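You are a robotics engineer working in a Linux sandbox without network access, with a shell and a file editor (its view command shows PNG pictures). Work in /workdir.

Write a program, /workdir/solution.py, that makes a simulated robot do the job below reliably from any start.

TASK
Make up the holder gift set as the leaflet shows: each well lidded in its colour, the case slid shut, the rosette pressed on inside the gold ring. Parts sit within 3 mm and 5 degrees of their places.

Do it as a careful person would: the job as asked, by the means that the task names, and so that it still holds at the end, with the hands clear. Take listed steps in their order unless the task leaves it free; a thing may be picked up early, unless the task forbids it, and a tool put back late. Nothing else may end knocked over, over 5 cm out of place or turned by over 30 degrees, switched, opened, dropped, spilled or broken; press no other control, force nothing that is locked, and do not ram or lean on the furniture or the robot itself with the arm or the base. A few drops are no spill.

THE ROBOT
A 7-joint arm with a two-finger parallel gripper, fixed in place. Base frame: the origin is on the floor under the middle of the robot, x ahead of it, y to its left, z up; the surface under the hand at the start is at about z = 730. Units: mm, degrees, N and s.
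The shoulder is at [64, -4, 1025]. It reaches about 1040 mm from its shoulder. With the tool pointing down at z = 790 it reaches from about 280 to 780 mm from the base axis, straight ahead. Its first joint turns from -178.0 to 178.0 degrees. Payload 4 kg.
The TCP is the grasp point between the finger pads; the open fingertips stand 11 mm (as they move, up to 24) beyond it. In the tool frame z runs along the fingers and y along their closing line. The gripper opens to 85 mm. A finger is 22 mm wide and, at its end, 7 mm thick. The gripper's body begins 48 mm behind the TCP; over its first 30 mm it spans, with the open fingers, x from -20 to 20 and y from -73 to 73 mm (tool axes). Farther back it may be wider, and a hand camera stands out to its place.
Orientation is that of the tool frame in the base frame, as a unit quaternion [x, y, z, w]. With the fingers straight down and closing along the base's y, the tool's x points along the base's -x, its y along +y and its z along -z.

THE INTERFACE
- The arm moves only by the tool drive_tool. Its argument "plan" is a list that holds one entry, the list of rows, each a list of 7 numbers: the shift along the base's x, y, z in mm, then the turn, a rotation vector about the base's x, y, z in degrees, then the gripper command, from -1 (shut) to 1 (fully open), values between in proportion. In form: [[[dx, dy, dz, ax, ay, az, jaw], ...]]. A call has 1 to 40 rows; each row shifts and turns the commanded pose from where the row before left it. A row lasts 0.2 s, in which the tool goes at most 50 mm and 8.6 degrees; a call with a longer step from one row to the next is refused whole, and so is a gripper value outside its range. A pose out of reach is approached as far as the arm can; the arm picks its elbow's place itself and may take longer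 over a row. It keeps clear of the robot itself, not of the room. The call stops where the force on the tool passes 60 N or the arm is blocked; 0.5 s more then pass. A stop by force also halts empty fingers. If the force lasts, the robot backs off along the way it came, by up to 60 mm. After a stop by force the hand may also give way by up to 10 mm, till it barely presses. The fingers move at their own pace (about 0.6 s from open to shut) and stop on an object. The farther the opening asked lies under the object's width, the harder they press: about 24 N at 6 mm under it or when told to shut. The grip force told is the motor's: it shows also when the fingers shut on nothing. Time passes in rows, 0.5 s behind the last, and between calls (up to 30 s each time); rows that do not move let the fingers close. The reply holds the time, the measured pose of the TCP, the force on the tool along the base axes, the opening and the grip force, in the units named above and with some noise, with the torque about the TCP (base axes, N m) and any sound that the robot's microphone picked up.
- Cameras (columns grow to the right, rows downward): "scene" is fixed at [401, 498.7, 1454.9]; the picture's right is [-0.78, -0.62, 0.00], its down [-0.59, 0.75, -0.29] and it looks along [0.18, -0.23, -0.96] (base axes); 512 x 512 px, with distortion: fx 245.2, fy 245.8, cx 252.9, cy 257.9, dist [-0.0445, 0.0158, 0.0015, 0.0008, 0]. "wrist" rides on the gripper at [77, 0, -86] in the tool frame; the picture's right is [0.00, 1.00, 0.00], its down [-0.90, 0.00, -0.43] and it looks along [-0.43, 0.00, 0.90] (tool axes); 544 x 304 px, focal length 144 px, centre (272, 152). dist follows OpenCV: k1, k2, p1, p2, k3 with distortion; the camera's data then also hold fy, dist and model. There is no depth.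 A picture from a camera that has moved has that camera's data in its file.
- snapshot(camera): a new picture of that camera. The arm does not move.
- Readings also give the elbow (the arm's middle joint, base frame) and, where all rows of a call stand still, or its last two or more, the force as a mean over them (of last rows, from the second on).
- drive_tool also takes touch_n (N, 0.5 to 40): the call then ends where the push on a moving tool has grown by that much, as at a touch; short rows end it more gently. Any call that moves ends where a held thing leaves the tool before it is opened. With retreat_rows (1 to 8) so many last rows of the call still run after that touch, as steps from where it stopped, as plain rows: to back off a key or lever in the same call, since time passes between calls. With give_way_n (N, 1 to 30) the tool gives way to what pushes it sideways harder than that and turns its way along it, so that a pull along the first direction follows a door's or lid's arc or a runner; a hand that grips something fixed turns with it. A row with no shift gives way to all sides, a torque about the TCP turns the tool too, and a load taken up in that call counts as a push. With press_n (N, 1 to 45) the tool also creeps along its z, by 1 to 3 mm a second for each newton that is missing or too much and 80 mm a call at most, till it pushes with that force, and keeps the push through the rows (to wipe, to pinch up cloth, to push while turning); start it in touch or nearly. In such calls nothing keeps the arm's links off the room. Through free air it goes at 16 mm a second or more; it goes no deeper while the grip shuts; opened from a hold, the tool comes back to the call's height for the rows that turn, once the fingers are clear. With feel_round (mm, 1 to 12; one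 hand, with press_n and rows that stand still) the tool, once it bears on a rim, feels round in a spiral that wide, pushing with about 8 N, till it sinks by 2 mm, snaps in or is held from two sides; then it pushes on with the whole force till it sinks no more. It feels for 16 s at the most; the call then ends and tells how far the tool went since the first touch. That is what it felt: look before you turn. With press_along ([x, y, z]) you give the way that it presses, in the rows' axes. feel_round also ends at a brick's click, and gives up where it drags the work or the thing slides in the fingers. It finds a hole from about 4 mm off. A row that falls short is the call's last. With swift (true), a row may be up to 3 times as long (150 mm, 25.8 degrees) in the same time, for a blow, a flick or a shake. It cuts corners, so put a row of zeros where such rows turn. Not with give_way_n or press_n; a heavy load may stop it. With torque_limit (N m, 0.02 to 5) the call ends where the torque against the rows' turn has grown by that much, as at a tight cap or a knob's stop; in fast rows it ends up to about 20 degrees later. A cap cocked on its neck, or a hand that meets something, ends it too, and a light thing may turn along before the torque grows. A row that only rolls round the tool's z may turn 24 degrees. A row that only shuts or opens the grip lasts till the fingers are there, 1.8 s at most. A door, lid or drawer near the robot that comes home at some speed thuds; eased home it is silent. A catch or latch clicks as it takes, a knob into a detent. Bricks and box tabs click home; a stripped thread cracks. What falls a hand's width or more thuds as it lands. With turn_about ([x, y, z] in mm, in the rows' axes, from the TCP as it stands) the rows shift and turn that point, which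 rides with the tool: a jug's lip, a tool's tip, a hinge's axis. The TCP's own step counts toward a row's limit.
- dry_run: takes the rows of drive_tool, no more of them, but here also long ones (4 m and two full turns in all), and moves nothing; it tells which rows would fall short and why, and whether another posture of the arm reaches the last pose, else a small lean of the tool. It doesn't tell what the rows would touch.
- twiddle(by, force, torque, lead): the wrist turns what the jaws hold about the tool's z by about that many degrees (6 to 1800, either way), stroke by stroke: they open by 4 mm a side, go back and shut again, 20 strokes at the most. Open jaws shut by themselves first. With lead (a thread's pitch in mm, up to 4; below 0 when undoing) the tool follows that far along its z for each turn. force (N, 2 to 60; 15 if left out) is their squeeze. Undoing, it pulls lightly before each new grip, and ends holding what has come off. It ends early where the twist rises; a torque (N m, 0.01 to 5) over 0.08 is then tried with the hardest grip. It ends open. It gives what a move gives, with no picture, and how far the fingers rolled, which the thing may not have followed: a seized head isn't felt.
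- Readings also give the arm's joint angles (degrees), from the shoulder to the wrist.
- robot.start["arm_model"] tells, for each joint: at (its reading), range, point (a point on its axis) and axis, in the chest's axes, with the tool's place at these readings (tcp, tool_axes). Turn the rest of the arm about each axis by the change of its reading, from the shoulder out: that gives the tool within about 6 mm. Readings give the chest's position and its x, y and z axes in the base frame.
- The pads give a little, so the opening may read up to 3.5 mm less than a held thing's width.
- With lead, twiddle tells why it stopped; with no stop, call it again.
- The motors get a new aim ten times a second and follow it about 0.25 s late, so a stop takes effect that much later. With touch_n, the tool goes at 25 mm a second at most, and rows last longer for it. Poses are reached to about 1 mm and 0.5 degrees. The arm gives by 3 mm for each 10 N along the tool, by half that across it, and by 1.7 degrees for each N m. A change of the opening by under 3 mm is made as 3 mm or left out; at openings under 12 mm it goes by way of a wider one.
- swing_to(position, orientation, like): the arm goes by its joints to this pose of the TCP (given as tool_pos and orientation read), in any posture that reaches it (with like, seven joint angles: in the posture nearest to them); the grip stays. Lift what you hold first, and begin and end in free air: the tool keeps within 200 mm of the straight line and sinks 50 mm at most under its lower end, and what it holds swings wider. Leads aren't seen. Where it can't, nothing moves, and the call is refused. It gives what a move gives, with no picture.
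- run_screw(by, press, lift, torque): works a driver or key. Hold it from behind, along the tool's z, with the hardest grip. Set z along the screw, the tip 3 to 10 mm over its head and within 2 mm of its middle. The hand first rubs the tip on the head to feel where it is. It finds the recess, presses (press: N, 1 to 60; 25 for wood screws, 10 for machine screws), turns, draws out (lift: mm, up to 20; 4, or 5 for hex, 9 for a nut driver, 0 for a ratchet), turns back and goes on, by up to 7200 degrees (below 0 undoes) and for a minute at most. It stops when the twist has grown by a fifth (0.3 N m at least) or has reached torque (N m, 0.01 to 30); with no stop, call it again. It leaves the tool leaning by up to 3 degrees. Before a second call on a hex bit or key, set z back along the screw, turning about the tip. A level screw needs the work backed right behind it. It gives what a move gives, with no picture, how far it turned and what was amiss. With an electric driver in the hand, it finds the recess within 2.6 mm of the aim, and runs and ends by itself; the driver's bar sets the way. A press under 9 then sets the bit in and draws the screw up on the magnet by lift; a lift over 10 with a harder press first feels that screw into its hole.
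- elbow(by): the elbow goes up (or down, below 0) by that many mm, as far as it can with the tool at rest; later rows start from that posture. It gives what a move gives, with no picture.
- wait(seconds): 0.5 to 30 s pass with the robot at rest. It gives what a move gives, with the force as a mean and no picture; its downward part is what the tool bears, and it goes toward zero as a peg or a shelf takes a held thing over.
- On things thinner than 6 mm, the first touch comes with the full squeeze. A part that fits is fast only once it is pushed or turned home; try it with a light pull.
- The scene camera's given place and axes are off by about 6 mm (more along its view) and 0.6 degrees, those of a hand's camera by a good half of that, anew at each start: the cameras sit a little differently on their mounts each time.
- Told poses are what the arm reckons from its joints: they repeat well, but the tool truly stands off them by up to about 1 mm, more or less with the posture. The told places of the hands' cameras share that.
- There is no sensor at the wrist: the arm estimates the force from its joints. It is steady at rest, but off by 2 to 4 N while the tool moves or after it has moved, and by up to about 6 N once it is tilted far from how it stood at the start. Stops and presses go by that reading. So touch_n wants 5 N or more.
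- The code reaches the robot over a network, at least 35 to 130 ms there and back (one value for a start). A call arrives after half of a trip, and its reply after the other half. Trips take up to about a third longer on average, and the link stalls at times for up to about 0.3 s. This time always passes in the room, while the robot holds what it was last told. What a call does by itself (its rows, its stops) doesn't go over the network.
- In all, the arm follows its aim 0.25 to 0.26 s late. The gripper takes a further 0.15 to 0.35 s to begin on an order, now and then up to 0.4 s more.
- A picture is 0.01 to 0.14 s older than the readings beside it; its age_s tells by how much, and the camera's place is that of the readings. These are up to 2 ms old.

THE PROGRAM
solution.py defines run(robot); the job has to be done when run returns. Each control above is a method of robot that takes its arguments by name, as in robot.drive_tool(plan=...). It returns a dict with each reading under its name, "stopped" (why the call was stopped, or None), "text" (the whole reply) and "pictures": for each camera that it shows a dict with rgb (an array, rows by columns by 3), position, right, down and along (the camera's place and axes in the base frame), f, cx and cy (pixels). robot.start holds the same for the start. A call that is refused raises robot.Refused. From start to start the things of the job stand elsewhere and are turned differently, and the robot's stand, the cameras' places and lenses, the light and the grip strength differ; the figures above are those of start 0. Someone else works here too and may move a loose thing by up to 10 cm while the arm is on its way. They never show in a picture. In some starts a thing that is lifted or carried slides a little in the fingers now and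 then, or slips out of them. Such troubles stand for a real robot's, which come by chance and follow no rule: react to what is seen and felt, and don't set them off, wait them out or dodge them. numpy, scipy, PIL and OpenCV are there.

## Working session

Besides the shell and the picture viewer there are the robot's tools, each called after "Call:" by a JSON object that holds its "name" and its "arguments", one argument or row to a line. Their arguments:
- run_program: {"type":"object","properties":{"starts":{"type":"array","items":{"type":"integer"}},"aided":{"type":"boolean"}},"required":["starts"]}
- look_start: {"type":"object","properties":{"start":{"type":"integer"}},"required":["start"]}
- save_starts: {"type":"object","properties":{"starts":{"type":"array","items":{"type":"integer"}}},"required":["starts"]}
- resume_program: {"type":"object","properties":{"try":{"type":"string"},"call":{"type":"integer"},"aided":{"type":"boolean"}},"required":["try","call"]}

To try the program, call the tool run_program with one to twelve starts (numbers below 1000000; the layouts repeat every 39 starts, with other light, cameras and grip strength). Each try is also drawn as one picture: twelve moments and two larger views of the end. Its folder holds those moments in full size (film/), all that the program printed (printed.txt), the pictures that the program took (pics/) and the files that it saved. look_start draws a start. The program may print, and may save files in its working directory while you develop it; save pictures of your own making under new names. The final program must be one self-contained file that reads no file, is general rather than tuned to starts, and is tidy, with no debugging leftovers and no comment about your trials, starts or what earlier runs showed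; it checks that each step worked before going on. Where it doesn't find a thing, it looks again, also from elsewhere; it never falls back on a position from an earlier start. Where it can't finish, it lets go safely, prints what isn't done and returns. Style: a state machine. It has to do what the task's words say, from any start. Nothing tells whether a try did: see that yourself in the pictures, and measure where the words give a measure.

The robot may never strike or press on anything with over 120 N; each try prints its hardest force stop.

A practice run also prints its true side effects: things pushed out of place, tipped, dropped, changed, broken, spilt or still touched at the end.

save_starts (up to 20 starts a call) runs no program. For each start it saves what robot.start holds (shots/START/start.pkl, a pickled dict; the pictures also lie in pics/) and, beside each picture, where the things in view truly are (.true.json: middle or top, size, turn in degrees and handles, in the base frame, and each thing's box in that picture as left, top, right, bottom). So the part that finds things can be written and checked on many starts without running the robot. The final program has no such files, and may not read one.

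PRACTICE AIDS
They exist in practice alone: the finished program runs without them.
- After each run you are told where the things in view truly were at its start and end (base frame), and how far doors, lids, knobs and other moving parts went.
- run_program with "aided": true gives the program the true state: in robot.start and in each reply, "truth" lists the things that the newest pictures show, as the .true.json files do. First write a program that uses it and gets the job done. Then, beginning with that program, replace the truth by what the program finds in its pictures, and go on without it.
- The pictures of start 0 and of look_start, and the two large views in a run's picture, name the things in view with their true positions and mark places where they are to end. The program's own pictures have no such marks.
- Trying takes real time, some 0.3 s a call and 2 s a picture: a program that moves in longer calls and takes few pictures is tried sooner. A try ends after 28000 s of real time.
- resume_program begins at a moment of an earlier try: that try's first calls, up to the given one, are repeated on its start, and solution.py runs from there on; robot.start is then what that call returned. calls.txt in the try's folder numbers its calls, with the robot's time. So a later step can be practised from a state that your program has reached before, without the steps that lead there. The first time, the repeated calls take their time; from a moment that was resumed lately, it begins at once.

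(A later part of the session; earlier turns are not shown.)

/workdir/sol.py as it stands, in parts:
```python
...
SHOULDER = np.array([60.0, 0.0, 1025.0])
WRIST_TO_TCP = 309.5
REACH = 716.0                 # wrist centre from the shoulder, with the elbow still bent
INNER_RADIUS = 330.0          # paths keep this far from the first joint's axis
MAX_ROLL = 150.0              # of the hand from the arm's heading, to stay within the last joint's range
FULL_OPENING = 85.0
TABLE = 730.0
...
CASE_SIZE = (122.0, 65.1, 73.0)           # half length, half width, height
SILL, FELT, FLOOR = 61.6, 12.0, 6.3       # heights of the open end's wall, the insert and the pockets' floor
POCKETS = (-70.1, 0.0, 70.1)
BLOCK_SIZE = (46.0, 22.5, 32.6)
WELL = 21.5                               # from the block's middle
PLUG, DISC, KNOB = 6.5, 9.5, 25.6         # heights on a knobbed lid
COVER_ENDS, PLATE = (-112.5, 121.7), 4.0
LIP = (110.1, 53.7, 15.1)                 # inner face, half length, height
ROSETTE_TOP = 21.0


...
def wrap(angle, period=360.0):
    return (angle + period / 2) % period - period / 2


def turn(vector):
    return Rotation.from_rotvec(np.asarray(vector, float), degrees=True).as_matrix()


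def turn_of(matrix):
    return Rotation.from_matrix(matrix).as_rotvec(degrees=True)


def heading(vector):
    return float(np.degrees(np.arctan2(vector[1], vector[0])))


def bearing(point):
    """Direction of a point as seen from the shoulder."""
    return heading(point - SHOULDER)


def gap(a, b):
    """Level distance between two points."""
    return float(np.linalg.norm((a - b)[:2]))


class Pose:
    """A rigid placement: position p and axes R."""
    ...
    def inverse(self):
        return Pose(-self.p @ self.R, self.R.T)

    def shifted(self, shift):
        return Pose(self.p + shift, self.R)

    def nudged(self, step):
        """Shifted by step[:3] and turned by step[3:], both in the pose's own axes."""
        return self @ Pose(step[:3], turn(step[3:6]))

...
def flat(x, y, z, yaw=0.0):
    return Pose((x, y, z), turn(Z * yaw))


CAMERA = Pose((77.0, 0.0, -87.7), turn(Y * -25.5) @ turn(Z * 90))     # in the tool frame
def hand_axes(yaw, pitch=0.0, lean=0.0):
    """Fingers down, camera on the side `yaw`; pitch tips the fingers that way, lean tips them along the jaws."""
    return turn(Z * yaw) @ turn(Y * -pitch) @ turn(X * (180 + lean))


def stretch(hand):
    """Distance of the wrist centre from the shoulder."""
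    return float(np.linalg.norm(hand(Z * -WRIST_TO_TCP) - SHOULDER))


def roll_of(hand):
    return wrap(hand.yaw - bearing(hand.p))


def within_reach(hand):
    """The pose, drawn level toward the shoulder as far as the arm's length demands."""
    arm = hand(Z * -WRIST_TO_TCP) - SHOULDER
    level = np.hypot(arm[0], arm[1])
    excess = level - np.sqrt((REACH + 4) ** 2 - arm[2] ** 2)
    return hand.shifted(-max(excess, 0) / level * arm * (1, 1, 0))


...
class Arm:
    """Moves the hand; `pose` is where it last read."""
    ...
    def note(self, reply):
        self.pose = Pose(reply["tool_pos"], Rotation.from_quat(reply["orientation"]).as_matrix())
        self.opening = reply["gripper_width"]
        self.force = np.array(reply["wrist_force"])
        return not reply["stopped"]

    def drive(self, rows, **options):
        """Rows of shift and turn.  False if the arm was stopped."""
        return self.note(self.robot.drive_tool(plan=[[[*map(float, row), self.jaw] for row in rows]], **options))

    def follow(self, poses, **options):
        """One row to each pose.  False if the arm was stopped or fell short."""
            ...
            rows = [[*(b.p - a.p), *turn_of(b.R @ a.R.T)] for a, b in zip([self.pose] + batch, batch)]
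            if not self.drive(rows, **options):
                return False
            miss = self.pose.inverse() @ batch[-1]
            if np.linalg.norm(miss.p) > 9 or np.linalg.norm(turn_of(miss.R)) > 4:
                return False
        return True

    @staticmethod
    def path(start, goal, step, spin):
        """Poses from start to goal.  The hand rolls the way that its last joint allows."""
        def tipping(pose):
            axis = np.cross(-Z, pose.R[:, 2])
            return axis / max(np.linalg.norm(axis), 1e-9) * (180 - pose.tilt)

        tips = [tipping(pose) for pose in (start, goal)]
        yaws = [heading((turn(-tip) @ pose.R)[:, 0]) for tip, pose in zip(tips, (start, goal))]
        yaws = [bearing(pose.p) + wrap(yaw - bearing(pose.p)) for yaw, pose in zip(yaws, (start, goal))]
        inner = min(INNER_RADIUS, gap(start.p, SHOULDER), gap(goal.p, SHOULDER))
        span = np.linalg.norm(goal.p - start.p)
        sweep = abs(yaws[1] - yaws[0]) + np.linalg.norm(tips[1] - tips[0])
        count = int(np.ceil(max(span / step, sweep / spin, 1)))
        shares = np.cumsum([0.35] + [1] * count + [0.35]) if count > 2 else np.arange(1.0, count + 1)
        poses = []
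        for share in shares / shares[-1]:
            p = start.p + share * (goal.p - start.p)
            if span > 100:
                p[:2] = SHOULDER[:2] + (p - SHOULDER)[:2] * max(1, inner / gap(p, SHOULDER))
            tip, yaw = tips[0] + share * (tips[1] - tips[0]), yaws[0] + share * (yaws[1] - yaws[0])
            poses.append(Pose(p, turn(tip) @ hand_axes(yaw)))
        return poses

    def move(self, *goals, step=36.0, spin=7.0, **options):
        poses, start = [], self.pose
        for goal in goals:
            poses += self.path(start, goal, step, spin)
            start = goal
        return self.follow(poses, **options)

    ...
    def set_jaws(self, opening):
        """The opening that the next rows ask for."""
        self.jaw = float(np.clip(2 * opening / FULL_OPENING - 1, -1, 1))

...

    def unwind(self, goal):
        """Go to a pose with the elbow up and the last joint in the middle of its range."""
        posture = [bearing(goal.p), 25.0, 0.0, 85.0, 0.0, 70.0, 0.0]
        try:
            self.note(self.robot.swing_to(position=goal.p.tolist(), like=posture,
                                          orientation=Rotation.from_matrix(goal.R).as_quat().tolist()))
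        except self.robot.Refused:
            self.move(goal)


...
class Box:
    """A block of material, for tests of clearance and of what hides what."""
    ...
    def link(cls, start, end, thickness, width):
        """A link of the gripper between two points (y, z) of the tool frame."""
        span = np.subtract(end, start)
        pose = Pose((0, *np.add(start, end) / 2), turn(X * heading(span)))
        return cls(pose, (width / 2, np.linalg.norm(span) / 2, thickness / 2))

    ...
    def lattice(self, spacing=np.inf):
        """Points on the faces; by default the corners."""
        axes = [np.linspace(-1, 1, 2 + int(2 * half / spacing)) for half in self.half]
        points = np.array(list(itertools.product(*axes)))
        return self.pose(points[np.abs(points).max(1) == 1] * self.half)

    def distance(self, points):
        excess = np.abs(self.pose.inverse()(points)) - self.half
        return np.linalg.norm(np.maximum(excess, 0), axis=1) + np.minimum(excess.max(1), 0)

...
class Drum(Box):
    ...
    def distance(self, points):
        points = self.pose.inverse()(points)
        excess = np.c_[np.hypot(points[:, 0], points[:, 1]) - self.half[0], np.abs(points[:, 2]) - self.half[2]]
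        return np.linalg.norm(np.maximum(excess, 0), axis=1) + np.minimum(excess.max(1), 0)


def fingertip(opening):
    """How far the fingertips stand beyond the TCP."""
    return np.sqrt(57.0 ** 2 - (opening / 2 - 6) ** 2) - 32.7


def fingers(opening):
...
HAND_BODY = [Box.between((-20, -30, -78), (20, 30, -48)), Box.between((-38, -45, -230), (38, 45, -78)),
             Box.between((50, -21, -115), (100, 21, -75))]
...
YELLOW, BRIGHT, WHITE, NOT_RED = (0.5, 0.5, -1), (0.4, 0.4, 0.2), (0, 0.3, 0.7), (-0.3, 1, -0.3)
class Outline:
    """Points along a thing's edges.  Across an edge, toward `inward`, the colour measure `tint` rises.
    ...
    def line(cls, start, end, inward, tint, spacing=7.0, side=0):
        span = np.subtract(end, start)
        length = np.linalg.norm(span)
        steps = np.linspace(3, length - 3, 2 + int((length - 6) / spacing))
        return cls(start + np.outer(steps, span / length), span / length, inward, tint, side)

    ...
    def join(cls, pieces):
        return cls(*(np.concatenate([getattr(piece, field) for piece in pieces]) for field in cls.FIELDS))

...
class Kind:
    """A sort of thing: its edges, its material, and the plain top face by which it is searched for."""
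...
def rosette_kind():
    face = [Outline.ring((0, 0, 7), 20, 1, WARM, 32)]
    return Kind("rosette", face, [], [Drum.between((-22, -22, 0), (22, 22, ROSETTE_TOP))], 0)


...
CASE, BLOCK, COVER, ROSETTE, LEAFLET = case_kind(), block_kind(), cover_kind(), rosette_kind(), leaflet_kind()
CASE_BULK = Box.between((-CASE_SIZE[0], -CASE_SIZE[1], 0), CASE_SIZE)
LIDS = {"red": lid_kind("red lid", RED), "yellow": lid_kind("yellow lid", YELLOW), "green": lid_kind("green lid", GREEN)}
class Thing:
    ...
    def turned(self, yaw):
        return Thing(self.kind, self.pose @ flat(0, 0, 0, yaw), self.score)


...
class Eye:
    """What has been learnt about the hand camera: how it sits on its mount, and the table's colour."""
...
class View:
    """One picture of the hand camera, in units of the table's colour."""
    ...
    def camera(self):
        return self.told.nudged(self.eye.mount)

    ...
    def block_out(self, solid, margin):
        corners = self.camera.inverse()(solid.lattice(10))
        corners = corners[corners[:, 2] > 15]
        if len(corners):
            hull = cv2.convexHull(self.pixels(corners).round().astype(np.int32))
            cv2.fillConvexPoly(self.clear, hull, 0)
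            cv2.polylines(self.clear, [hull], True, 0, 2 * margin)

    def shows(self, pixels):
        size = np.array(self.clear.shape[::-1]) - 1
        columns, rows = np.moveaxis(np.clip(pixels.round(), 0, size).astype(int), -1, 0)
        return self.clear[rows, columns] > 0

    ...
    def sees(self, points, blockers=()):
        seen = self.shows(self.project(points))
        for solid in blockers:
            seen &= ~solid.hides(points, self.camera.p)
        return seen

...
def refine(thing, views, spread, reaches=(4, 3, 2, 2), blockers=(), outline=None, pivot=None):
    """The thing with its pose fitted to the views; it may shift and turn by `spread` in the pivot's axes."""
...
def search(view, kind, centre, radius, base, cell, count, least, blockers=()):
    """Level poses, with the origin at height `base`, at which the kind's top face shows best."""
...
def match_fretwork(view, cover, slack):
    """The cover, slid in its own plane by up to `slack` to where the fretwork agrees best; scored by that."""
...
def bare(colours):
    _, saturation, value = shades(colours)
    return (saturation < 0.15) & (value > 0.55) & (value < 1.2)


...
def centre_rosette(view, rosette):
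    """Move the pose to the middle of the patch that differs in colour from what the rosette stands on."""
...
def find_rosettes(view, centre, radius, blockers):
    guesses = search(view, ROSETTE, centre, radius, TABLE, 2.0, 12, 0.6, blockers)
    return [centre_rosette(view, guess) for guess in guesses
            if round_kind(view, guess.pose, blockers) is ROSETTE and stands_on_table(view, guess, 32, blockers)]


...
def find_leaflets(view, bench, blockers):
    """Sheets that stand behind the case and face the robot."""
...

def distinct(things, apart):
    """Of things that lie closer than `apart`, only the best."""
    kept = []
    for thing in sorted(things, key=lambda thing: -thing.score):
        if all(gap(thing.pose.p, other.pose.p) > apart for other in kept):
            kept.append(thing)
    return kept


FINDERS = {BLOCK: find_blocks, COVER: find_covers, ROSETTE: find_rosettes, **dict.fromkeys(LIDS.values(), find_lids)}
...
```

View /workdir/view/v.png

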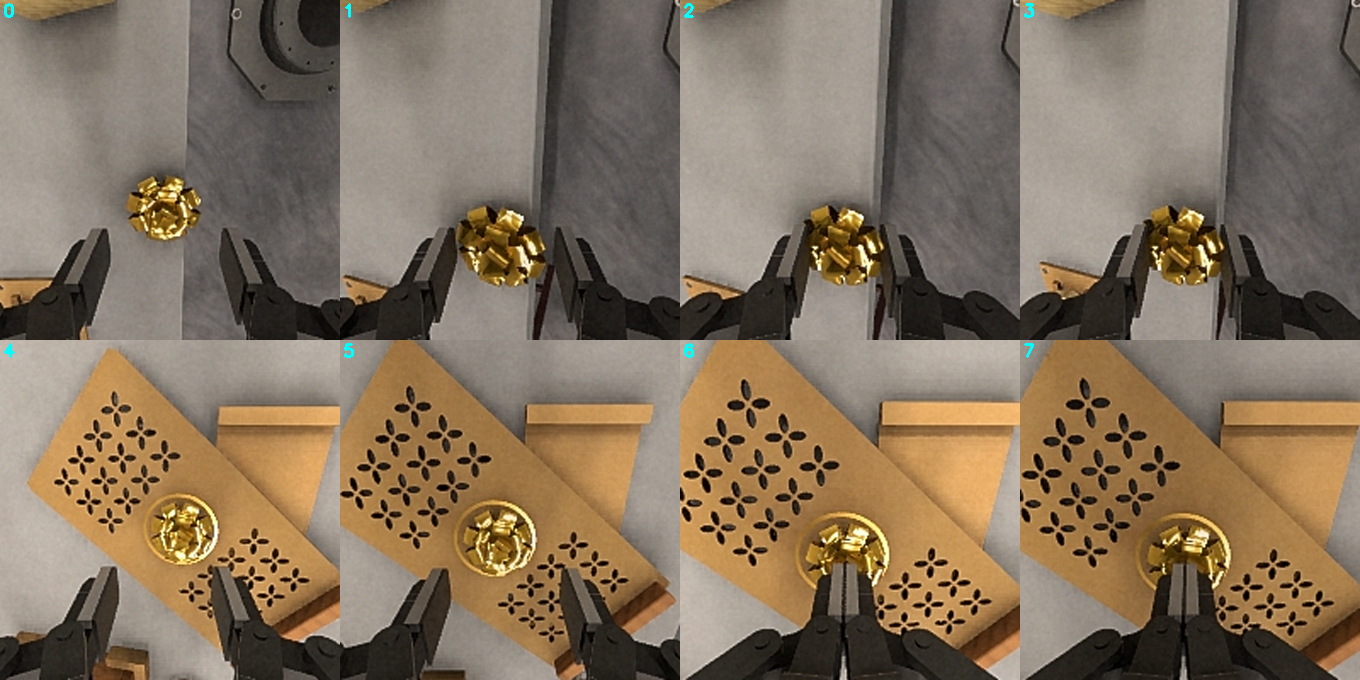

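```bash
cd /workdir && cp -r src src_v1 && python3 - <<'E'
import re
def sub(f,a,b):
    s=open(f).read(); assert s.count(a)==1,(f,a,s.count(a)); open(f,'w').write(s.replace(a,b))
sub('src/a_head.py',"ROSETTE_TOP = 21.0\n","ROSETTE_SIZE = (19.75, 21.0)              # middle to a side of its eight-sided foot, height\n")
sub('src/d_shapes.py',"(22, 22, ROSETTE_TOP))], 0)","(22, 22, ROSETTE_SIZE[1]))], 45)")
sub('src/d_shapes.py',"CASE_BULK =",'EDGE = Kind("table edge", [Outline.line((-130, 0, 0), (130, 0, 0), Y, BRIGHT, 4)], [], [], 360)\nCASE_BULK =')
sub('src/f_find.py',"guesses = search(view, ROSETTE, centre, radius, TABLE, 2.0, 12, 0.6, blockers)","guesses = search(view, ROSETTE, centre, radius, TABLE, 2.0, 12, 0.6, blockers)")
sub('src/f_find.py',"def distinct(",'''def find_edge(view, bench):
    """The bench's frame, moved toward the robot as far as the clearest step from table to floor."""
    image, clear, steps = view.plan(bench, 450, 3.0)
    slope = np.gradient(cv2.GaussianBlur(image.mean(2), (0, 0), 1.0), axis=0)
    steepness = [np.median(row[seen]) if seen.sum() > 60 and y < -CASE_SIZE[1] - 30 else 0 for row, seen, y in zip(slope, clear, steps)]
    return bench @ Pose(Y * steps[np.argmax(steepness)])


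def distinct(''')
s=open('src/c_arm.py').read()
a=s.index("    @staticmethod\n    def path"); b=s.index("    def move(")
s=s[:a]+'''    @staticmethod
    def path(start, goal, step, spin):
        """Poses from start to goal.  The hand rolls the way that its last joint allows, and a level load stays level."""
        yaws = [bearing(pose.p) + roll_of(pose) for pose in (start, goal)]
        first, last = (turn(Z * -pose.yaw) @ pose.R for pose in (start, goal))
        tipping = turn_of(last @ first.T)
        inner = min(INNER_RADIUS, gap(start.p, SHOULDER), gap(goal.p, SHOULDER)) if gap(start.p, goal.p) > 250 else 0

        def at(share):
            p = start.p + share * (goal.p - start.p)
            p[:2] = SHOULDER[:2] + (p - SHOULDER)[:2] * max(1, inner / gap(p, SHOULDER))
            return within_reach(Pose(p, turn(Z * np.interp(share, (0, 1), yaws)) @ turn(share * tipping) @ first))

        shares = np.linspace(0, 1, 21)
        poses = [at(share) for share in shares]
        effort = np.cumsum([0] + [max(np.linalg.norm(b.p - a.p) / step, np.linalg.norm(turn_of(b.R @ a.R.T)) / spin, 1e-6)
                                  for a, b in zip(poses, poses[1:])])
        count = int(np.ceil(effort[-1]))
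        levels = np.cumsum([0.35] + [1] * count + [0.35] if count > 2 else [1] * count)
        return [at(share) for share in np.interp(levels / levels[-1] * effort[-1], effort, shares)]

'''+s[b:]
s=s.replace('''        self.opening = reply["gripper_width"]
''','''        self.opening, self.squeeze = reply["gripper_width"], reply["grasp_force"]
''')
s=s.replace('''    def unwind(''','''    def press(self, force, rows, **options):
        """Push straight down with a steady force."""
        return self.drive(np.zeros((rows, 6)), press_n=force, press_along=[0, 0, -1], **options)

    def unwind(''')
open('src/c_arm.py','w').write(s)
E
cat > build.py <<'E'
import sys,glob,re
parts=''.join(open(f).read() for f in sorted(glob.glob('src/*.py')))
extra=[open(f).read() for f in sys.argv[1:]]
clean=''.join(l for l in parts.splitlines(True) if not l.rstrip().endswith('# DEV'))
open('solution.py','w').write(''.join([parts]+extra) if extra else clean)
open('sol.py','w').write(parts+'\ndef note(*a): pass\ndef describe(*a): return ()\ndef truth(*a): return ()\n')
E
cat > dev.py <<'E'

# ---- dev wrapper
import pickle as _pk
np.set_printoptions(suppress=True,precision=1,linewidth=200)
class _Rec:
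    def __init__(s, r): s.r=r; s.start=r.start; s.Refused=r.Refused; s.log=[('start',{},r.start)]
    def __getattr__(s, n):
        def f(**kw):
            out=getattr(s.r,n)(**kw); s.log.append((n,kw,out))
            if out.get('stopped') and 'changed by as much' not in out['stopped']: note('   STOP',out['stopped'][:110])
            for l in out['text'].split('\n'):
                if l.startswith('sound') or 'heard' in l: note('   SOUND',l[:100])
            return out
        return f
_notes=[]
def note(*a):
    _notes.append(f"[{len(REC.log)-1}] "+' '.join(f'{x:.2f}' if isinstance(x,float) else str(x) for x in a))
def describe(pivot, old, new):
    rel = pivot.inverse() @ new @ old.inverse() @ pivot
    return rel.p, turn_of(rel.R)
def truth(thing):
    key={'block':'block','cover':'sliding','rosette':'rosette','case':'case'}.get(thing.kind.name,'knobbed')
    mid={'block':(0,0,16.3),'cover':(4.6,0,5.5),'rosette':(0,0,10.5),'case':(0,0,36.5)}.get(thing.kind.name,(0,0,12.8))
    c=thing.pose(mid); ts=[t for t in (REC.log[-1][2].get('truth') or []) if key in t['name']]
    if not ts: return ()
    t=min(ts,key=lambda t:np.linalg.norm(c-t['centre']))
    return 'ERR',turn(Z*45)@(c-t['centre']),'yaw %.1f'%wrap(thing.pose.yaw-t['yaw'],thing.kind.period or 1e-9),'tilt',t['tilt']
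_run=run
def run(robot):
    global REC
    REC=_Rec(robot)
    try: _run(REC)
    finally:
        _pk.dump(REC.log,open('log.pkl','wb')); open('notes.txt','w').write('\n'.join(_notes)+'\n')
E
cat > src/g_plan.py <<'E'


# ---------------------------------------------------------------- grips

class Handle:
    """How a kind of thing is taken: the openings to use, and the hand's possible poses in the thing's frame."""

    def __init__(self, width, gape, release):
        self.width, self.gape, self.release = width, gape, release
        self.holds = []

    def add(self, spot, yaw, pitch, lean=0, cost=0.0):
        """The middle between the fingertips comes over `spot`, and their lowest corner to its height."""
        axes = hand_axes(yaw, pitch, lean)
        rise = 11 * abs(axes[2, 0]) + (self.width / 2 + 7.5) * abs(axes[2, 1])
        hold = Pose(np.add(spot, Z * rise) - axes[:, 2] * fingertip(self.width), axes)
        self.holds.append((cost + abs(pitch) + 4 * abs(lean), hold))


def make_handles():
    block, lid, cover, rosette = Handle(45, 62, 52), Handle(14, 30, 24), Handle(11.6, 28, 24), Handle(37, 52, 48)
    for pitch in range(0, 41, 5):
        for yaw in range(0, 360, 15):
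            lid.add(turn(Z * yaw)[:, 0] * pitch / 4.5 + Z * 12.5, yaw, pitch)
        for yaw in (0, 180):
            block.add(Z * (21 - pitch / 6), yaw, pitch)
            for lean in (-20, -10, 10, 20):
                block.add(Z * (16 - abs(lean) / 2), yaw, pitch, lean)
        for side, back, lean in itertools.product((-1, 1), (0, 15, 30), (-20, -10, 0, 10, 20)):
            cover.add(((LIP[0] + COVER_ENDS[1]) / 2, -side * back, 1.5), side * 90, pitch, lean, back / 2)

    # The rosette's flanks slope too much to be pinched.  So the hand leans, with one pad flat on a flank and
    # the other reaching down past the opposite rim, which has to overhang the table's edge.
    for yaw, side in ((0, 1), (180, -1)):
        axes = hand_axes(yaw, 0, side * 18)
        reach = (0, -side * rosette.width / 2, 4.5 - fingertip(rosette.width))
        rosette.holds.append((0.0, Pose(-Y * ROSETTE_SIZE[0] + axes @ reach, axes)))
    return {BLOCK: block, COVER: cover, ROSETTE: rosette, **dict.fromkeys(LIDS.values(), lid)}


HANDLES = make_handles()
FORK, FORK_LEAD = 28.0, 25.0       # the opening with which the rosette is pushed, and how far ahead of the TCP it then lies
INSET = 12.0                       # of the rosette's middle from the table's edge, when it is taken


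@functools.lru_cache(maxsize=None)
def hand_points(opening):
    return np.concatenate([link.lattice(14) for link in fingers(opening)] + [part.lattice(30) for part in HAND_BODY])


def strain(hand):
    """A cost for how awkward a pose is for the arm."""
    inner = gap(hand(Z * -WRIST_TO_TCP), SHOULDER)
    if stretch(hand) > REACH or abs(roll_of(hand)) > MAX_ROLL or inner < 200:
        return np.inf
    return 0.08 * abs(roll_of(hand)) + 0.5 * max(stretch(hand) - (REACH - 20), 0) + 2 * max(240 - inner, 0)


def crowding(hand, opening, solids):
    """A cost for how near the hand comes to the solids."""
    points = hand(hand_points(opening))
    gaps = np.array([solid.distance(points).min() for solid in solids
                     if solid.distance(hand.p[None])[0] < 200] + [np.inf])
    return np.inf if gaps.min() < 0 else 0.6 * (np.maximum(10 - gaps, 0) ** 2).sum()


def cheapest(options, extra):
    """Of (cost, value) pairs, the one with the lowest cost + extra(value); extra is never negative."""
    best = (np.inf, None)
    for cost, value in sorted(options, key=lambda option: option[0]):
        if cost >= best[0]:
            break
        best = min(best, (cost + extra(value), value), key=lambda option: option[0])
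    return best


def plan_put(kind, hold, goals, solids):
    """(cost, goal): the best of the goal poses for a thing that is held so."""
    return cheapest([(strain(goal @ hold) + strain(goal.shifted(Z * 25) @ hold), goal) for goal in goals],
                    lambda goal: crowding(goal @ hold, HANDLES[kind].release, solids))


def access(hand, kind, solids):
    """A cost for how narrow the last part of the way to a grip is."""
    return sum(crowding(hand @ Pose(Z * -back), HANDLES[kind].gape, solids) for back in (0, 20))


def plan_take(thing, solids, onward=lambda hold: 0.0):
    """(cost, hold): the best way to take the thing; onward(hold) is the cost of what is to follow."""
    def extra(hold):
        cost = access(thing.pose @ hold, thing.kind, solids)
        return cost + onward(hold) if cost < np.inf else cost

    return cheapest([(cost + strain(thing.pose @ hold), hold) for cost, hold in HANDLES[thing.kind].holds], extra)


def plan_rest(part, hold, later_holds, bench, solids):
    """(cost, pose): where on the bare table to put a held part down, so that one of the later holds can take it."""
    kind = part.kind
    footprint = np.concatenate([solid.lattice(25) for solid in kind.solids])
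    options = []
    for x, y, yaw in itertools.product(range(-350, 351, 50), range(-230, 101, 30), range(0, 360, 30)):
        pose = bench.frame @ flat(x, y, -footprint[:, 2].min(), yaw)
        room = bench.room(pose(footprint)).min()
        if room > 8:
            cost = strain(pose @ hold) + 0.03 * gap(pose.p, part.pose.p) + max(30 - room, 0)
            options += [(cost + more + strain(pose @ later), (pose, later)) for more, later in later_holds]
    cost, best = cheapest(options, lambda option: sum(access(option[0] @ grip, kind, solids) for grip in (hold, option[1])))
    return cost, best and best[0]


def plan_shove(start, end, solids):
    """(cost, (from, to)): hand poses with which the parted fingertips push the rosette from start to end."""
    way = (end - start) / gap(end, start)
    options = []
    for back, pitch, lean in itertools.product((0, 180), range(-40, 41, 5), (-8, 0, 8)):
        axes = hand_axes(heading(way) + back, pitch, lean)
        rise = 2.5 + 11 * abs(axes[2, 0]) + (FORK / 2 + 7.5) * abs(axes[2, 1])
        hands = [Pose(spot - way * lead + Z * rise - axes[:, 2] * fingertip(FORK), axes)
                 for spot, lead in ((start, FORK_LEAD + 16 + abs(pitch) / 4), (end, FORK_LEAD))]
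        options.append((abs(pitch) + 4 * abs(lean) + sum(map(strain, hands)), hands))
    return cheapest(options, lambda hands: sum(crowding(hands[0].shifted(share * (hands[1].p - hands[0].p)), FORK, solids)
                                               for share in np.linspace(0, 1, 5)))


def plan_herding(rosette, bench, solids):
    """Hand poses for the next push on the best way to a spot on the table's edge where the rosette can be taken."""
    def toll(a, b):
        points = np.linspace(a, b, 2 + int(gap(a, b) / 10))[1:]
        walls = np.min([solid.distance(points + Z * 6) for solid in solids], axis=0)
        room = np.where(np.linalg.norm(points - start, axis=1) < 50, walls, np.minimum(bench.room(points), walls))
        return 0.0 if gap(a, b) < 1 else 60 + gap(a, b) + 3 * np.maximum(45 - room, 0).sum() + 1000 * (walls < 22).sum()

    start = rosette.pose.p
    x, y, _ = bench.edge.inverse()(start)
    bends = [start] + [start + turn(Z * angle) @ (X * length) for angle in range(0, 360, 30) for length in (70, 150)]
    bends = [(toll(start, bend), bend) for bend in bends if bend is start or bench.edge.inverse()(bend)[1] > 40]
    routes = []
    for along in x + np.arange(-360, 361, 40):
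        spot = bench.edge @ flat(along, INSET, 0)
        grip = plan_take(Thing(ROSETTE, spot), solids)[0] + 20 * max(60 - bench.room(spot(Y * 20)), 0)
        if along == x and y > INSET:
            routes.append((grip + toll(start, spot.p), spot.p))
        gate = spot(Y * 45)
        if gap(gate, start) > 20:
            routes += [(grip + cost + toll(bend, gate) + toll(gate, spot.p), gate if bend is start else bend) for cost, bend in bends]

    for cost, end in sorted(routes, key=lambda route: route[0])[:60]:
        if gap(start, end) > 240:
            end = start + (end - start) * 180 / gap(start, end)
        hands = plan_shove(start, end, solids)[1]
        if cost < np.inf and hands:
            return hands
    return None


def camera_over(spot, yaw, pitch=0.0):
    """A hand pose that has the camera at the spot, tipped further if the arm is too short."""
    while True:
        axes = hand_axes(yaw, pitch)
        hand = Pose(spot - axes @ CAMERA.p, axes)
        if stretch(hand) < REACH or pitch > 40:
            return within_reach(hand)
        pitch += 3


# ---------------------------------------------------------------- the table

class Bench:
    """What is known of the table.  Its frame lies under the case, with y away from the robot."""

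    CELL, SPAN = 5.0, 600.0

    def __init__(self, case):
        self.case = case
        self.frame = case.pose if abs(wrap(case.pose.yaw + 90 - bearing(case.pose.p))) < 90 else case.turned(180).pose
        self.loose, self.leaflets = [], []
        self.edge = self.clearance = None

    @property
    def bulk(self):
        return [CASE_BULK.placed(self.case.pose)]

    def solids(self, but=None):
        stops = Box.between((-CASE_SIZE[0] - 13, -CASE_SIZE[1] - 13, 0), (CASE_SIZE[0] + 13, CASE_SIZE[1] + 13, 12))
        things = [self.case, *self.leaflets, *self.loose]
        return [stops.placed(self.case.pose)] + [solid for thing in things if thing is not but for solid in thing.solids]

    def chart(self, views):
        """Note the leaflets, the front edge and the bare table that the views show."""
        free = False
        for view in views:
            self.leaflets = distinct(self.leaflets + find_leaflets(view, self.frame, self.bulk), 300)
            image, clear, steps = view.plan(self.frame, self.SPAN, self.CELL, self.bulk)
            free = free | clear & bare(image)
        edge = np.median([self.frame.inverse()(find_edge(view, self.frame).p)[1] for view in views])
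        self.edge = self.frame @ Pose(Y * edge)
        free = cv2.medianBlur(free.astype(np.uint8), 3)
        free[steps < edge + 10] = 1
        self.clearance = self.CELL * cv2.distanceTransform(free, cv2.DIST_L2, 3)

    def room(self, points):
        """How far it is from the points to anything that stands on the table; nothing for points off the table."""
        cells = ((self.frame.inverse()(points)[..., :2] + self.SPAN) / self.CELL).round().astype(int)
        columns, rows = np.clip(cells, 0, len(self.clearance) - 1).T
        return self.clearance[rows, columns] * (self.edge.inverse()(points)[..., 1] > 10)

    def update(self, view, centre, radius, kinds):
        """Replace what is remembered of these kinds around a spot by what the view shows."""
        found = [thing for finder in dict.fromkeys(FINDERS[kind] for kind in kinds)
                 for thing in finder(view, centre, radius, self.bulk)]
        found = distinct([thing for thing in found if abs(self.frame.inverse()(thing.pose.p)[0]) < self.SPAN - 40], 28)

        def outdated(old):
            if any(gap(old.pose.p, new.pose.p) < 28 or old.kind is new.kind is COVER for new in found):
                return True
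            in_view = view.sees(old.pose(old.kind.face.point), self.bulk).mean() > 0.9
            return old.kind in kinds and gap(old.pose.p, centre) < radius - 10 and in_view

        self.loose = [thing for thing in self.loose if not outdated(thing)] + found
        return found

    def forget(self, thing):
        self.loose = [other for other in self.loose if other is not thing]
E
cat > src/h_job.py <<'E'


# ---------------------------------------------------------------- the job

FAR_ROW, NEAR_ROW = ("red", "yellow", "green"), ("yellow", "green", "red")     # from the closed end, as in the leaflet
TRAVEL = TABLE + 135.0
SHUT = flat(0, 0, SILL + 0.5 + PLATE)         # the cover, in the case's frame
MOUTH = SHUT @ Pose((243.0, 0.0, 2.4))        # the cover in front of the grooves, which flare there
LOOKOUTS = ((280, -110), (0, -110), (-280, -110), (-220, 40), (0, 50), (220, 40), (-400, -60), (400, -60), (-150, -200), (120, -200))


class Step:
    """One part that has to go to one place, which is given in the case's frame."""

    def __init__(self, name, kind, place, base=None):
        self.name, self.kind, self.place, self.base = name, kind, place, base
        self.result = None
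        self.tries = 0


def leaflet_steps():
    blocks = [Step(f"block in pocket {k + 1}", BLOCK, flat(x, 0, FLOOR, 90)) for k, x in enumerate(POCKETS)]
    lids = [Step(f"{colour} lid on the {row} well of block {k + 1}", LIDS[colour],
                 flat(POCKETS[k], y, FLOOR + BLOCK_SIZE[2] - PLUG), blocks[k])
            for row, y, colours in (("far", WELL, FAR_ROW), ("near", -WELL, NEAR_ROW)) for k, colour in enumerate(colours)]
    cover = Step("case slid shut", COVER, SHUT)
    return blocks + lids + [cover, Step("rosette pressed on", ROSETTE, SHUT, cover)]


class GiveUp(Exception):
    """The job can't be finished."""


class Lost(Exception):
    """The part has left the fingers."""


class Job:
    """The state machine.  Each state is a method that does its work and returns the next state."""

    def __init__(self, robot):
        self.robot, self.arm, self.eye = robot, Arm(robot), Eye()
        self.steps = leaflet_steps()
        self.bench = self.step = self.target = self.goal = None
        self.hold = None              # the hand's pose in the frame of the part
        self.laden = False

    def run(self):
        state = self.find_case
        while state:
            note("==", state.__name__)  # DEV
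            try:
                state = state()
            except Lost:
                state = self.recover
            except (GiveUp, self.robot.Refused) as trouble:
                print("Stopped:", trouble)
                state = None if state == self.finish else self.finish
        for step in self.steps:
            if not step.result:
                print("Not done:", step.name)

    # ---- moving and looking

    def look(self, margin=4):
        picture = self.robot.snapshot(camera="wrist")["pictures"]["wrist"]
        view = View(picture, self.eye, self.arm.opening, margin)
        self.arm.pose = view.hand
        return view

    def check_grip(self):
        if self.laden and (self.arm.opening < HANDLES[self.step.kind].width - 5 or self.arm.squeeze < 1):
            self.laden = False
            raise Lost

    def go(self, *goals, **options):
        """A move through free air, which has to end at the last goal with the load still in the fingers."""
        for _ in range(3):
            arrived = self.arm.move(*goals, **options)
            self.check_grip()
            if arrived:
                return
            goals = goals[int(np.argmin([np.linalg.norm(goal.p - self.arm.pose.p) for goal in goals])):]
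        raise GiveUp("the arm is blocked")

    def rise(self, height):
        self.go(within_reach(self.arm.pose.shifted(Z * height)), step=max(8.0, height / 5))

    def travel(self, goal, height=TRAVEL):
        """Up, across and down; from and to the back of the table by way of the case's line."""
        def lifted(pose):
            return within_reach(pose.shifted(Z * max(height - pose.p[2], 0)))

        def drawn_in(pose, limit):
            return pose.shifted(-frame.R[:, 1] * max(frame.inverse()(pose.p)[1] - limit, 0))

        frame, ends = self.bench.frame, [lifted(self.arm.pose), lifted(goal)]
        if self.laden and self.step.kind is COVER and abs(wrap(ends[1].yaw - ends[0].yaw)) > 20:
            pivot = drawn_in(ends[0], -190)          # the long cover turns far from the leaflet
            between = [pivot, within_reach(Pose(pivot.p, goal.R))]
        else:
            between = [drawn_in(end, 20) for end in ends] if gap(ends[0].p, ends[1].p) > 80 else []
        way = [ends[0], *between, ends[1]]
        way = [pose for pose, last in zip(way, [self.arm.pose] + way) if np.abs(pose.p - last.p).max() > 2 or pose.yaw != last.yaw]
        self.go(*way, goal)

    def look_from(self, x, y, height, pitch=0.0):
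        """A picture with the camera over a spot of the bench."""
        frame = self.bench.frame
        self.travel(camera_over(frame((x, y, height)), frame.yaw + 90, pitch))
        return self.look()

    def look_at(self, point, height):
        """A picture from as nearly above the point as the arm and the leaflets allow."""
        x, y, _ = self.bench.frame.inverse()(point)
        for back in range(0, 200, 25):
            hand = camera_over(self.bench.frame((x, max(y, -170) - back, height)), self.bench.frame.yaw + 90)
            if crowding(hand, FULL_OPENING, self.solids()) == 0:
                break
        self.travel(hand, min(TRAVEL, hand.p[2]))
        return self.look()

    def settle(self, hand, precision=0.6):
        """Come to a pose closely: turning leaves the hand a little off, so the rest is made up by shifting."""
        self.go(hand, step=6, spin=2)
        if np.linalg.norm(hand.p - self.arm.pose.p) > precision:
            self.arm.shift(hand.p - self.arm.pose.p)

    def lower(self, depth, force=7):
        """Down until the hand or its load bears on something."""
        self.arm.shift(Z * -depth, 1.0, touch_n=force)

    def let_go(self):
        self.laden = False
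        self.arm.grip(HANDLES[self.step.kind].release)
        self.rise(28)

    # ---- what is known

    def placed(self, but=None):
        return [solid for step in self.steps if step.result and step is not but for solid in step.result.solids]

    def solids(self, but=None):
        return self.bench.solids(but) + self.placed()

    def place_of(self, step):
        """Where the step's part belongs, given how the part below it has come to lie."""
        place = self.bench.case.pose @ step.place
        if step.base and step.base.result:
            ideal, actual = self.bench.case.pose @ step.base.place, step.base.result.pose
            actual = flat(*actual.p[:2], ideal.p[2], ideal.yaw + wrap(actual.yaw - ideal.yaw, 180))
            place = actual @ ideal.inverse() @ place
        return place

    def goals(self):
        """The poses at which the carried part may arrive."""
        kind, place = self.step.kind, self.place_of(self.step)
        if kind is COVER:
            return [self.bench.case.pose @ MOUTH]
        if kind is ROSETTE:       # tipped, so that its far rim lands together with the lower fingertip
            return [place @ flat(0, 0, 2.7, yaw + 22.5) @ Pose(R=turn(X * -8)) for yaw in range(0, 360, 45)]
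        return [place @ flat(0, 0, 0, yaw) for yaw in range(0, 360, kind.period or 15)]

    def plan(self, thing):
        solids, goals = self.solids(thing), self.goals()
        return plan_take(thing, solids, lambda hold: min(plan_put(thing.kind, hold, goals, solids)[0], 400))

    def case_shift(self, views, blockers):
        """How the case shows in these views, relative to where it is known to be."""
        known = self.bench.case
        seen = refine(known, views, (1.5, 1.5, 0.7, 0, 0, 0.4), (3, 2, 2), blockers)
        note("  case", seen.score, *describe(known.pose, known.pose, seen.pose))  # DEV
        return seen.pose @ known.pose.inverse() if seen.score > 0.3 else Pose()

    def held(self, view):
        """The part as it lies in the fingers, which may have squared it up or let it slide."""
        kind = self.step.kind
        pads = view.hand @ Pose(Z * (fingertip(HANDLES[kind].width) - 6))
        known = pads.inverse() @ view.hand @ self.hold.inverse()
        upright = known.R[:, 2]
        squared = np.cross(Y, upright) * np.degrees(np.arcsin(upright[1])) / np.hypot(upright[0], upright[2])
        changes = [Pose()] + [Pose(known.R[:, 2] * -sag, turn(Y * swing) @ turn(squared)) for sag, swing in SLIPS]
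        best = Thing(kind, pads @ known, 0.0)
        for number, change in enumerate(changes):
            if number > 1 and best.score > GOOD_HOLD[kind]:
                break
            part = Thing(kind, pads @ change @ known)
            if kind is COVER:
                part = refine(part, [view], (2, 0.7, 2, 3, 3, 1.5), (7, 5, 4), outline=COVER.face, pivot=pads)
            part = refine(part, [view], (3, 0.7, 2, 1.5, 4, 1.5), (3, 2, 2, 1.5) if kind is COVER else (5, 4, 3, 2, 2), pivot=pads)
            if part.score > max(best.score + 0.03, 0.6 * GOOD_HOLD[kind]):
                best = part
        note("  held", kind.name, best.score, number, *describe(pads, pads @ known, best.pose), self.arm.opening, *truth(best))  # DEV
        self.hold = best.pose.inverse() @ view.hand
        return best

    # ---- states: getting to know the table

    def find_case(self):
        arm = self.arm
        self.rise(max(0, 1040 - arm.pose.p[2]))
        middle = float(np.clip(bearing(arm.pose.p), 25, 45))
        for sweep in (0, -30, 30, -60, 60, -90, 90):
            arm.unwind(Pose(SHOULDER + turn(Z * (middle + sweep)) @ (470, 0, 0), hand_axes(middle + sweep, 15)))
            view = self.look()
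            case = find_case(view)
            if case:
                self.eye.grey = view.grey
                self.bench = Bench(case)
                return self.calibrate
        raise GiveUp("the case is not to be seen")

    def calibrate(self):
        frame, views = self.bench.frame, []
        for spot, yaw, pitch in (((0, -70, 190), 90, 20), ((-40, -50, 140), 10, 0), ((50, -70, 150), 170, 0), ((0, -40, 125), 90, 12)):
            self.travel(within_reach(frame @ Pose(spot, hand_axes(yaw, pitch))), TABLE + 125)
            views.append(self.look())
        case, mount = max((calibrate(self.bench.case.turned(yaw), views) for yaw in (0, 180)), key=lambda fit: fit[0].score)
        note("case", case.pose.p.round(2).tolist(), case.pose.yaw, case.score, mount.round(3).tolist(), *truth(case))  # DEV
        if case.score < 0.45:
            raise GiveUp("the case doesn't look as it should")
        self.eye.mount, self.bench = mount, Bench(case)
        return self.survey

    def survey(self):
        self.arm.set_jaws(FULL_OPENING)
        views = [self.look_from(x, y, 370, 15) for x, y in LOOKOUTS[:3]]
        self.bench.chart(views)
        wanted = {step.kind for step in self.steps if not step.result}
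        for view in views:
            self.bench.update(view, view.camera.p, 330, wanted)
        note("edge", self.bench.frame.inverse()(self.bench.edge.p)[1], [(t.kind.name, *self.bench.frame.inverse()(t.pose.p)[:2].round().tolist()) for t in self.bench.loose + self.bench.leaflets])  # DEV
        return self.choose

    def choose(self):
        step = next((step for step in self.steps if not step.result), None)
        if step is None:
            return self.finish
        fresh, self.step = step is not self.step, step
        if fresh and step.kind is COVER:
            return self.survey
        step.tries += 1
        if step.tries > 14:
            raise GiveUp(f"no success with: {step.name}")
        things = [thing for thing in self.bench.loose if thing.kind is step.kind]
        if not things:
            return self.hunt
        if step.kind is ROSETTE:
            self.target = max(things, key=lambda thing: thing.score)
            return self.herd
        self.target = min(things, key=lambda thing: self.plan(thing)[0])
        return self.approach

    def hunt(self):
        """Look for the missing part from one spot after another, the nearest first."""
        here = self.bench.frame.inverse()(self.arm.pose.p)
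        self.arm.set_jaws(FULL_OPENING)
        for x, y in sorted(LOOKOUTS, key=lambda spot: gap(here[:2], np.array(spot))):
            view = self.look_from(x, y, 290)
            if any(thing.kind is self.step.kind for thing in self.bench.update(view, view.camera.p, 280, [self.step.kind])):
                return self.choose
        raise GiveUp(f"no {self.step.kind.name} is to be seen")

    def recover(self):
        """The part has slipped out: see where it has come to lie."""
        lost = self.arm.pose @ self.hold.inverse()
        note("  LOST at", self.bench.frame.inverse()(lost.p))  # DEV
        self.arm.grip(HANDLES[self.step.kind].release)
        self.rise(28)
        self.arm.set_jaws(FULL_OPENING)
        view = self.look_at(lost.p, 260)
        note("  lies", *truth(Thing(self.step.kind, lost)))  # DEV
        self.bench.update(view, lost.p, 200, {step.kind for step in self.steps if not step.result})
        return self.choose

    # ---- states: taking a part

    def sight_target(self, view):
        """Find the target again.  True if it still lies about where it was."""
        kind, old = self.step.kind, self.target
        found = [thing for thing in self.bench.update(view, old.pose.p, 130, [kind]) if thing.kind is kind]
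        if not found:
            self.bench.forget(old)
            return False
        seen = self.target = min(found, key=lambda thing: gap(thing.pose.p, old.pose.p))
        if kind is BLOCK and abs(wrap(seen.pose.yaw - old.pose.yaw)) > 90:
            seen.pose = seen.turned(180).pose
        note("  seen", kind.name, seen.score, self.bench.frame.inverse()(seen.pose.p), *truth(seen))  # DEV
        return gap(seen.pose.p, old.pose.p) < 10 and (kind is ROSETTE or abs(wrap(seen.pose.yaw - old.pose.yaw)) < 7)

    def approach(self):
        kind = self.step.kind
        cost, self.hold = self.plan(self.target)
        if self.hold is None:
            raise GiveUp(f"the {kind.name} lies where the fingers can't get at it")
        self.arm.set_jaws(HANDLES[kind].gape)
        self.travel(within_reach(self.target.pose @ self.hold @ Pose(Z * -70)))
        note(self.step.name, "cost", cost, "tip", 180 - self.hold.tilt, "lean", float(np.degrees(np.arcsin(self.hold.R[2, 1]))), "roll", roll_of(self.arm.pose))  # DEV
        return self.grasp if self.sight_target(self.look()) else self.choose

    def grasp(self):
        arm, handle = self.arm, HANDLES[self.step.kind]
        hand = self.target.pose @ self.hold
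        self.go(hand @ Pose(Z * -32), step=20)
        arm.move(hand, step=5, touch_n=9)
        miss = np.linalg.norm(arm.pose.p - hand.p)
        note("  down", arm.pose.p - hand.p, arm.force)  # DEV
        if miss < 5:
            self.hold = self.target.pose.inverse() @ arm.pose
            arm.grip(0)
            note("  grip", arm.opening, arm.squeeze, arm.force)  # DEV
            if -3.5 < arm.opening - handle.width < 7:
                self.bench.forget(self.target)
                self.laden = True
                return self.carry
            arm.grip(handle.gape)
        self.go(within_reach(hand @ Pose(Z * -70)), step=15)
        self.sight_target(self.look())
        return self.choose

    def carry(self):
        kind = self.step.kind
        self.rise(120 if kind is COVER else 25)
        part = self.held(self.look(1))
        _, self.goal = plan_put(kind, self.hold, self.goals(), self.solids())
        if self.goal is None or (kind is COVER and abs(self.hold.R[2, 1]) > 0.1):
            self.target = part
            return self.rest
        if kind is COVER:
            self.travel(self.goal.nudged([25, 0, 0, 0, 0, 0]) @ self.hold, TABLE + 160)
            return self.insert
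        self.travel(within_reach(self.goal.shifted(Z * 20) @ self.hold))
        return self.seat

    def rest(self):
        """Put the part down on the table, to take it again in a way that suits its place."""
        kind, solids, goals = self.step.kind, self.solids(), self.goals()
        later = sorted(((cost + plan_put(kind, hold, goals, solids)[0], hold) for cost, hold in HANDLES[kind].holds
                        if abs(hold.R[2, 1]) < 0.01), key=lambda option: option[0])[:4]
        _, pose = plan_rest(self.target, self.hold, later, self.bench, solids)
        if pose is None:
            raise GiveUp(f"there is no room to take the {kind.name} anew")
        note("  rest at", self.bench.frame.inverse()(pose.p), pose.yaw - self.bench.frame.yaw)  # DEV
        self.travel(within_reach(pose.shifted(Z * 20) @ self.hold), TABLE + 160)
        self.held(self.look(1))
        self.go(pose.shifted(Z * 10) @ self.hold, step=8, spin=3)
        self.lower(16)
        self.let_go()
        self.bench.loose.append(Thing(kind, pose))
        return self.choose

    # ---- states: blocks and lids

    def seat(self):
        arm = self.arm
        view = self.look(1)
        part = self.held(view)
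        for solid in part.solids:
            view.block_out(solid, 3)
        hand = self.case_shift([view], self.placed()) @ self.goal @ self.hold
        self.settle(hand.shifted(Z * 10))
        self.lower(14, 8)
        note("  touch", arm.pose.p - hand.p, arm.force)  # DEV
        if arm.pose.p[2] - hand.p[2] > 2.5:
            arm.press(9, 3, feel_round=4)
            note("  FELT", arm.pose.p - hand.p, arm.force)  # DEV
        self.let_go()
        return self.inspect

    def inspect(self):
        """Check from two sides that the part sits in its place."""
        step, place = self.step, self.place_of(self.step)
        x = self.bench.frame.inverse()(place.p)[0]
        self.arm.set_jaws(60)
        views = [self.look_from(x + side, 20, 215) for side in (-40, 40)]
        shift = self.case_shift(views, self.placed())
        part = refine(Thing(step.kind, shift @ place), views, (3, 3, 3, 4, 4, 3 if step.kind.period else 0), (5, 4, 3, 2, 2),
                      self.bench.case.solids + self.placed())
        part.pose = shift.inverse() @ part.pose
        off = place.inverse() @ part.pose
        note("  result", part.score, off.p, turn_of(off.R), *truth(part))  # DEV
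        if part.score > 0.55 and np.abs(off.p).max() < 3 and np.abs(turn_of(off.R)).max() < 4.5:
            step.result = part
            return self.choose
        raise GiveUp("NOT SEATED")

    # ---- states: the cover

    def insert(self):
        """Feed the cover's front edge into the grooves; if it meets wood, try again a little to the side."""
        arm, case = self.arm, self.bench.case.pose
        front = np.array([COVER_ENDS[0], 0, 0])
        self.held(self.look(1))
        for side, up in ((0, 0), (0, 1.8), (0, -1.8), (2, 0), (-2, 0), (2, 1.8), (-2, 1.8), (2, -1.8), (-2, -1.8), (0, 3.6), (0, -3.6)):
            goal = case @ Pose((0, side, up)) @ MOUTH
            self.go(goal @ self.hold, step=8, spin=2)
            for _ in range(3):
                miss = goal(front) - self.held(self.look(1)).pose(front)
                note("  front", case.R.T @ miss)  # DEV
                if np.abs((case.R.T @ miss)[1:]).max() < 0.7:
                    break
                arm.shift(miss)
            entered = arm.shift(case.R @ (X * -24), 1.5, touch_n=6)
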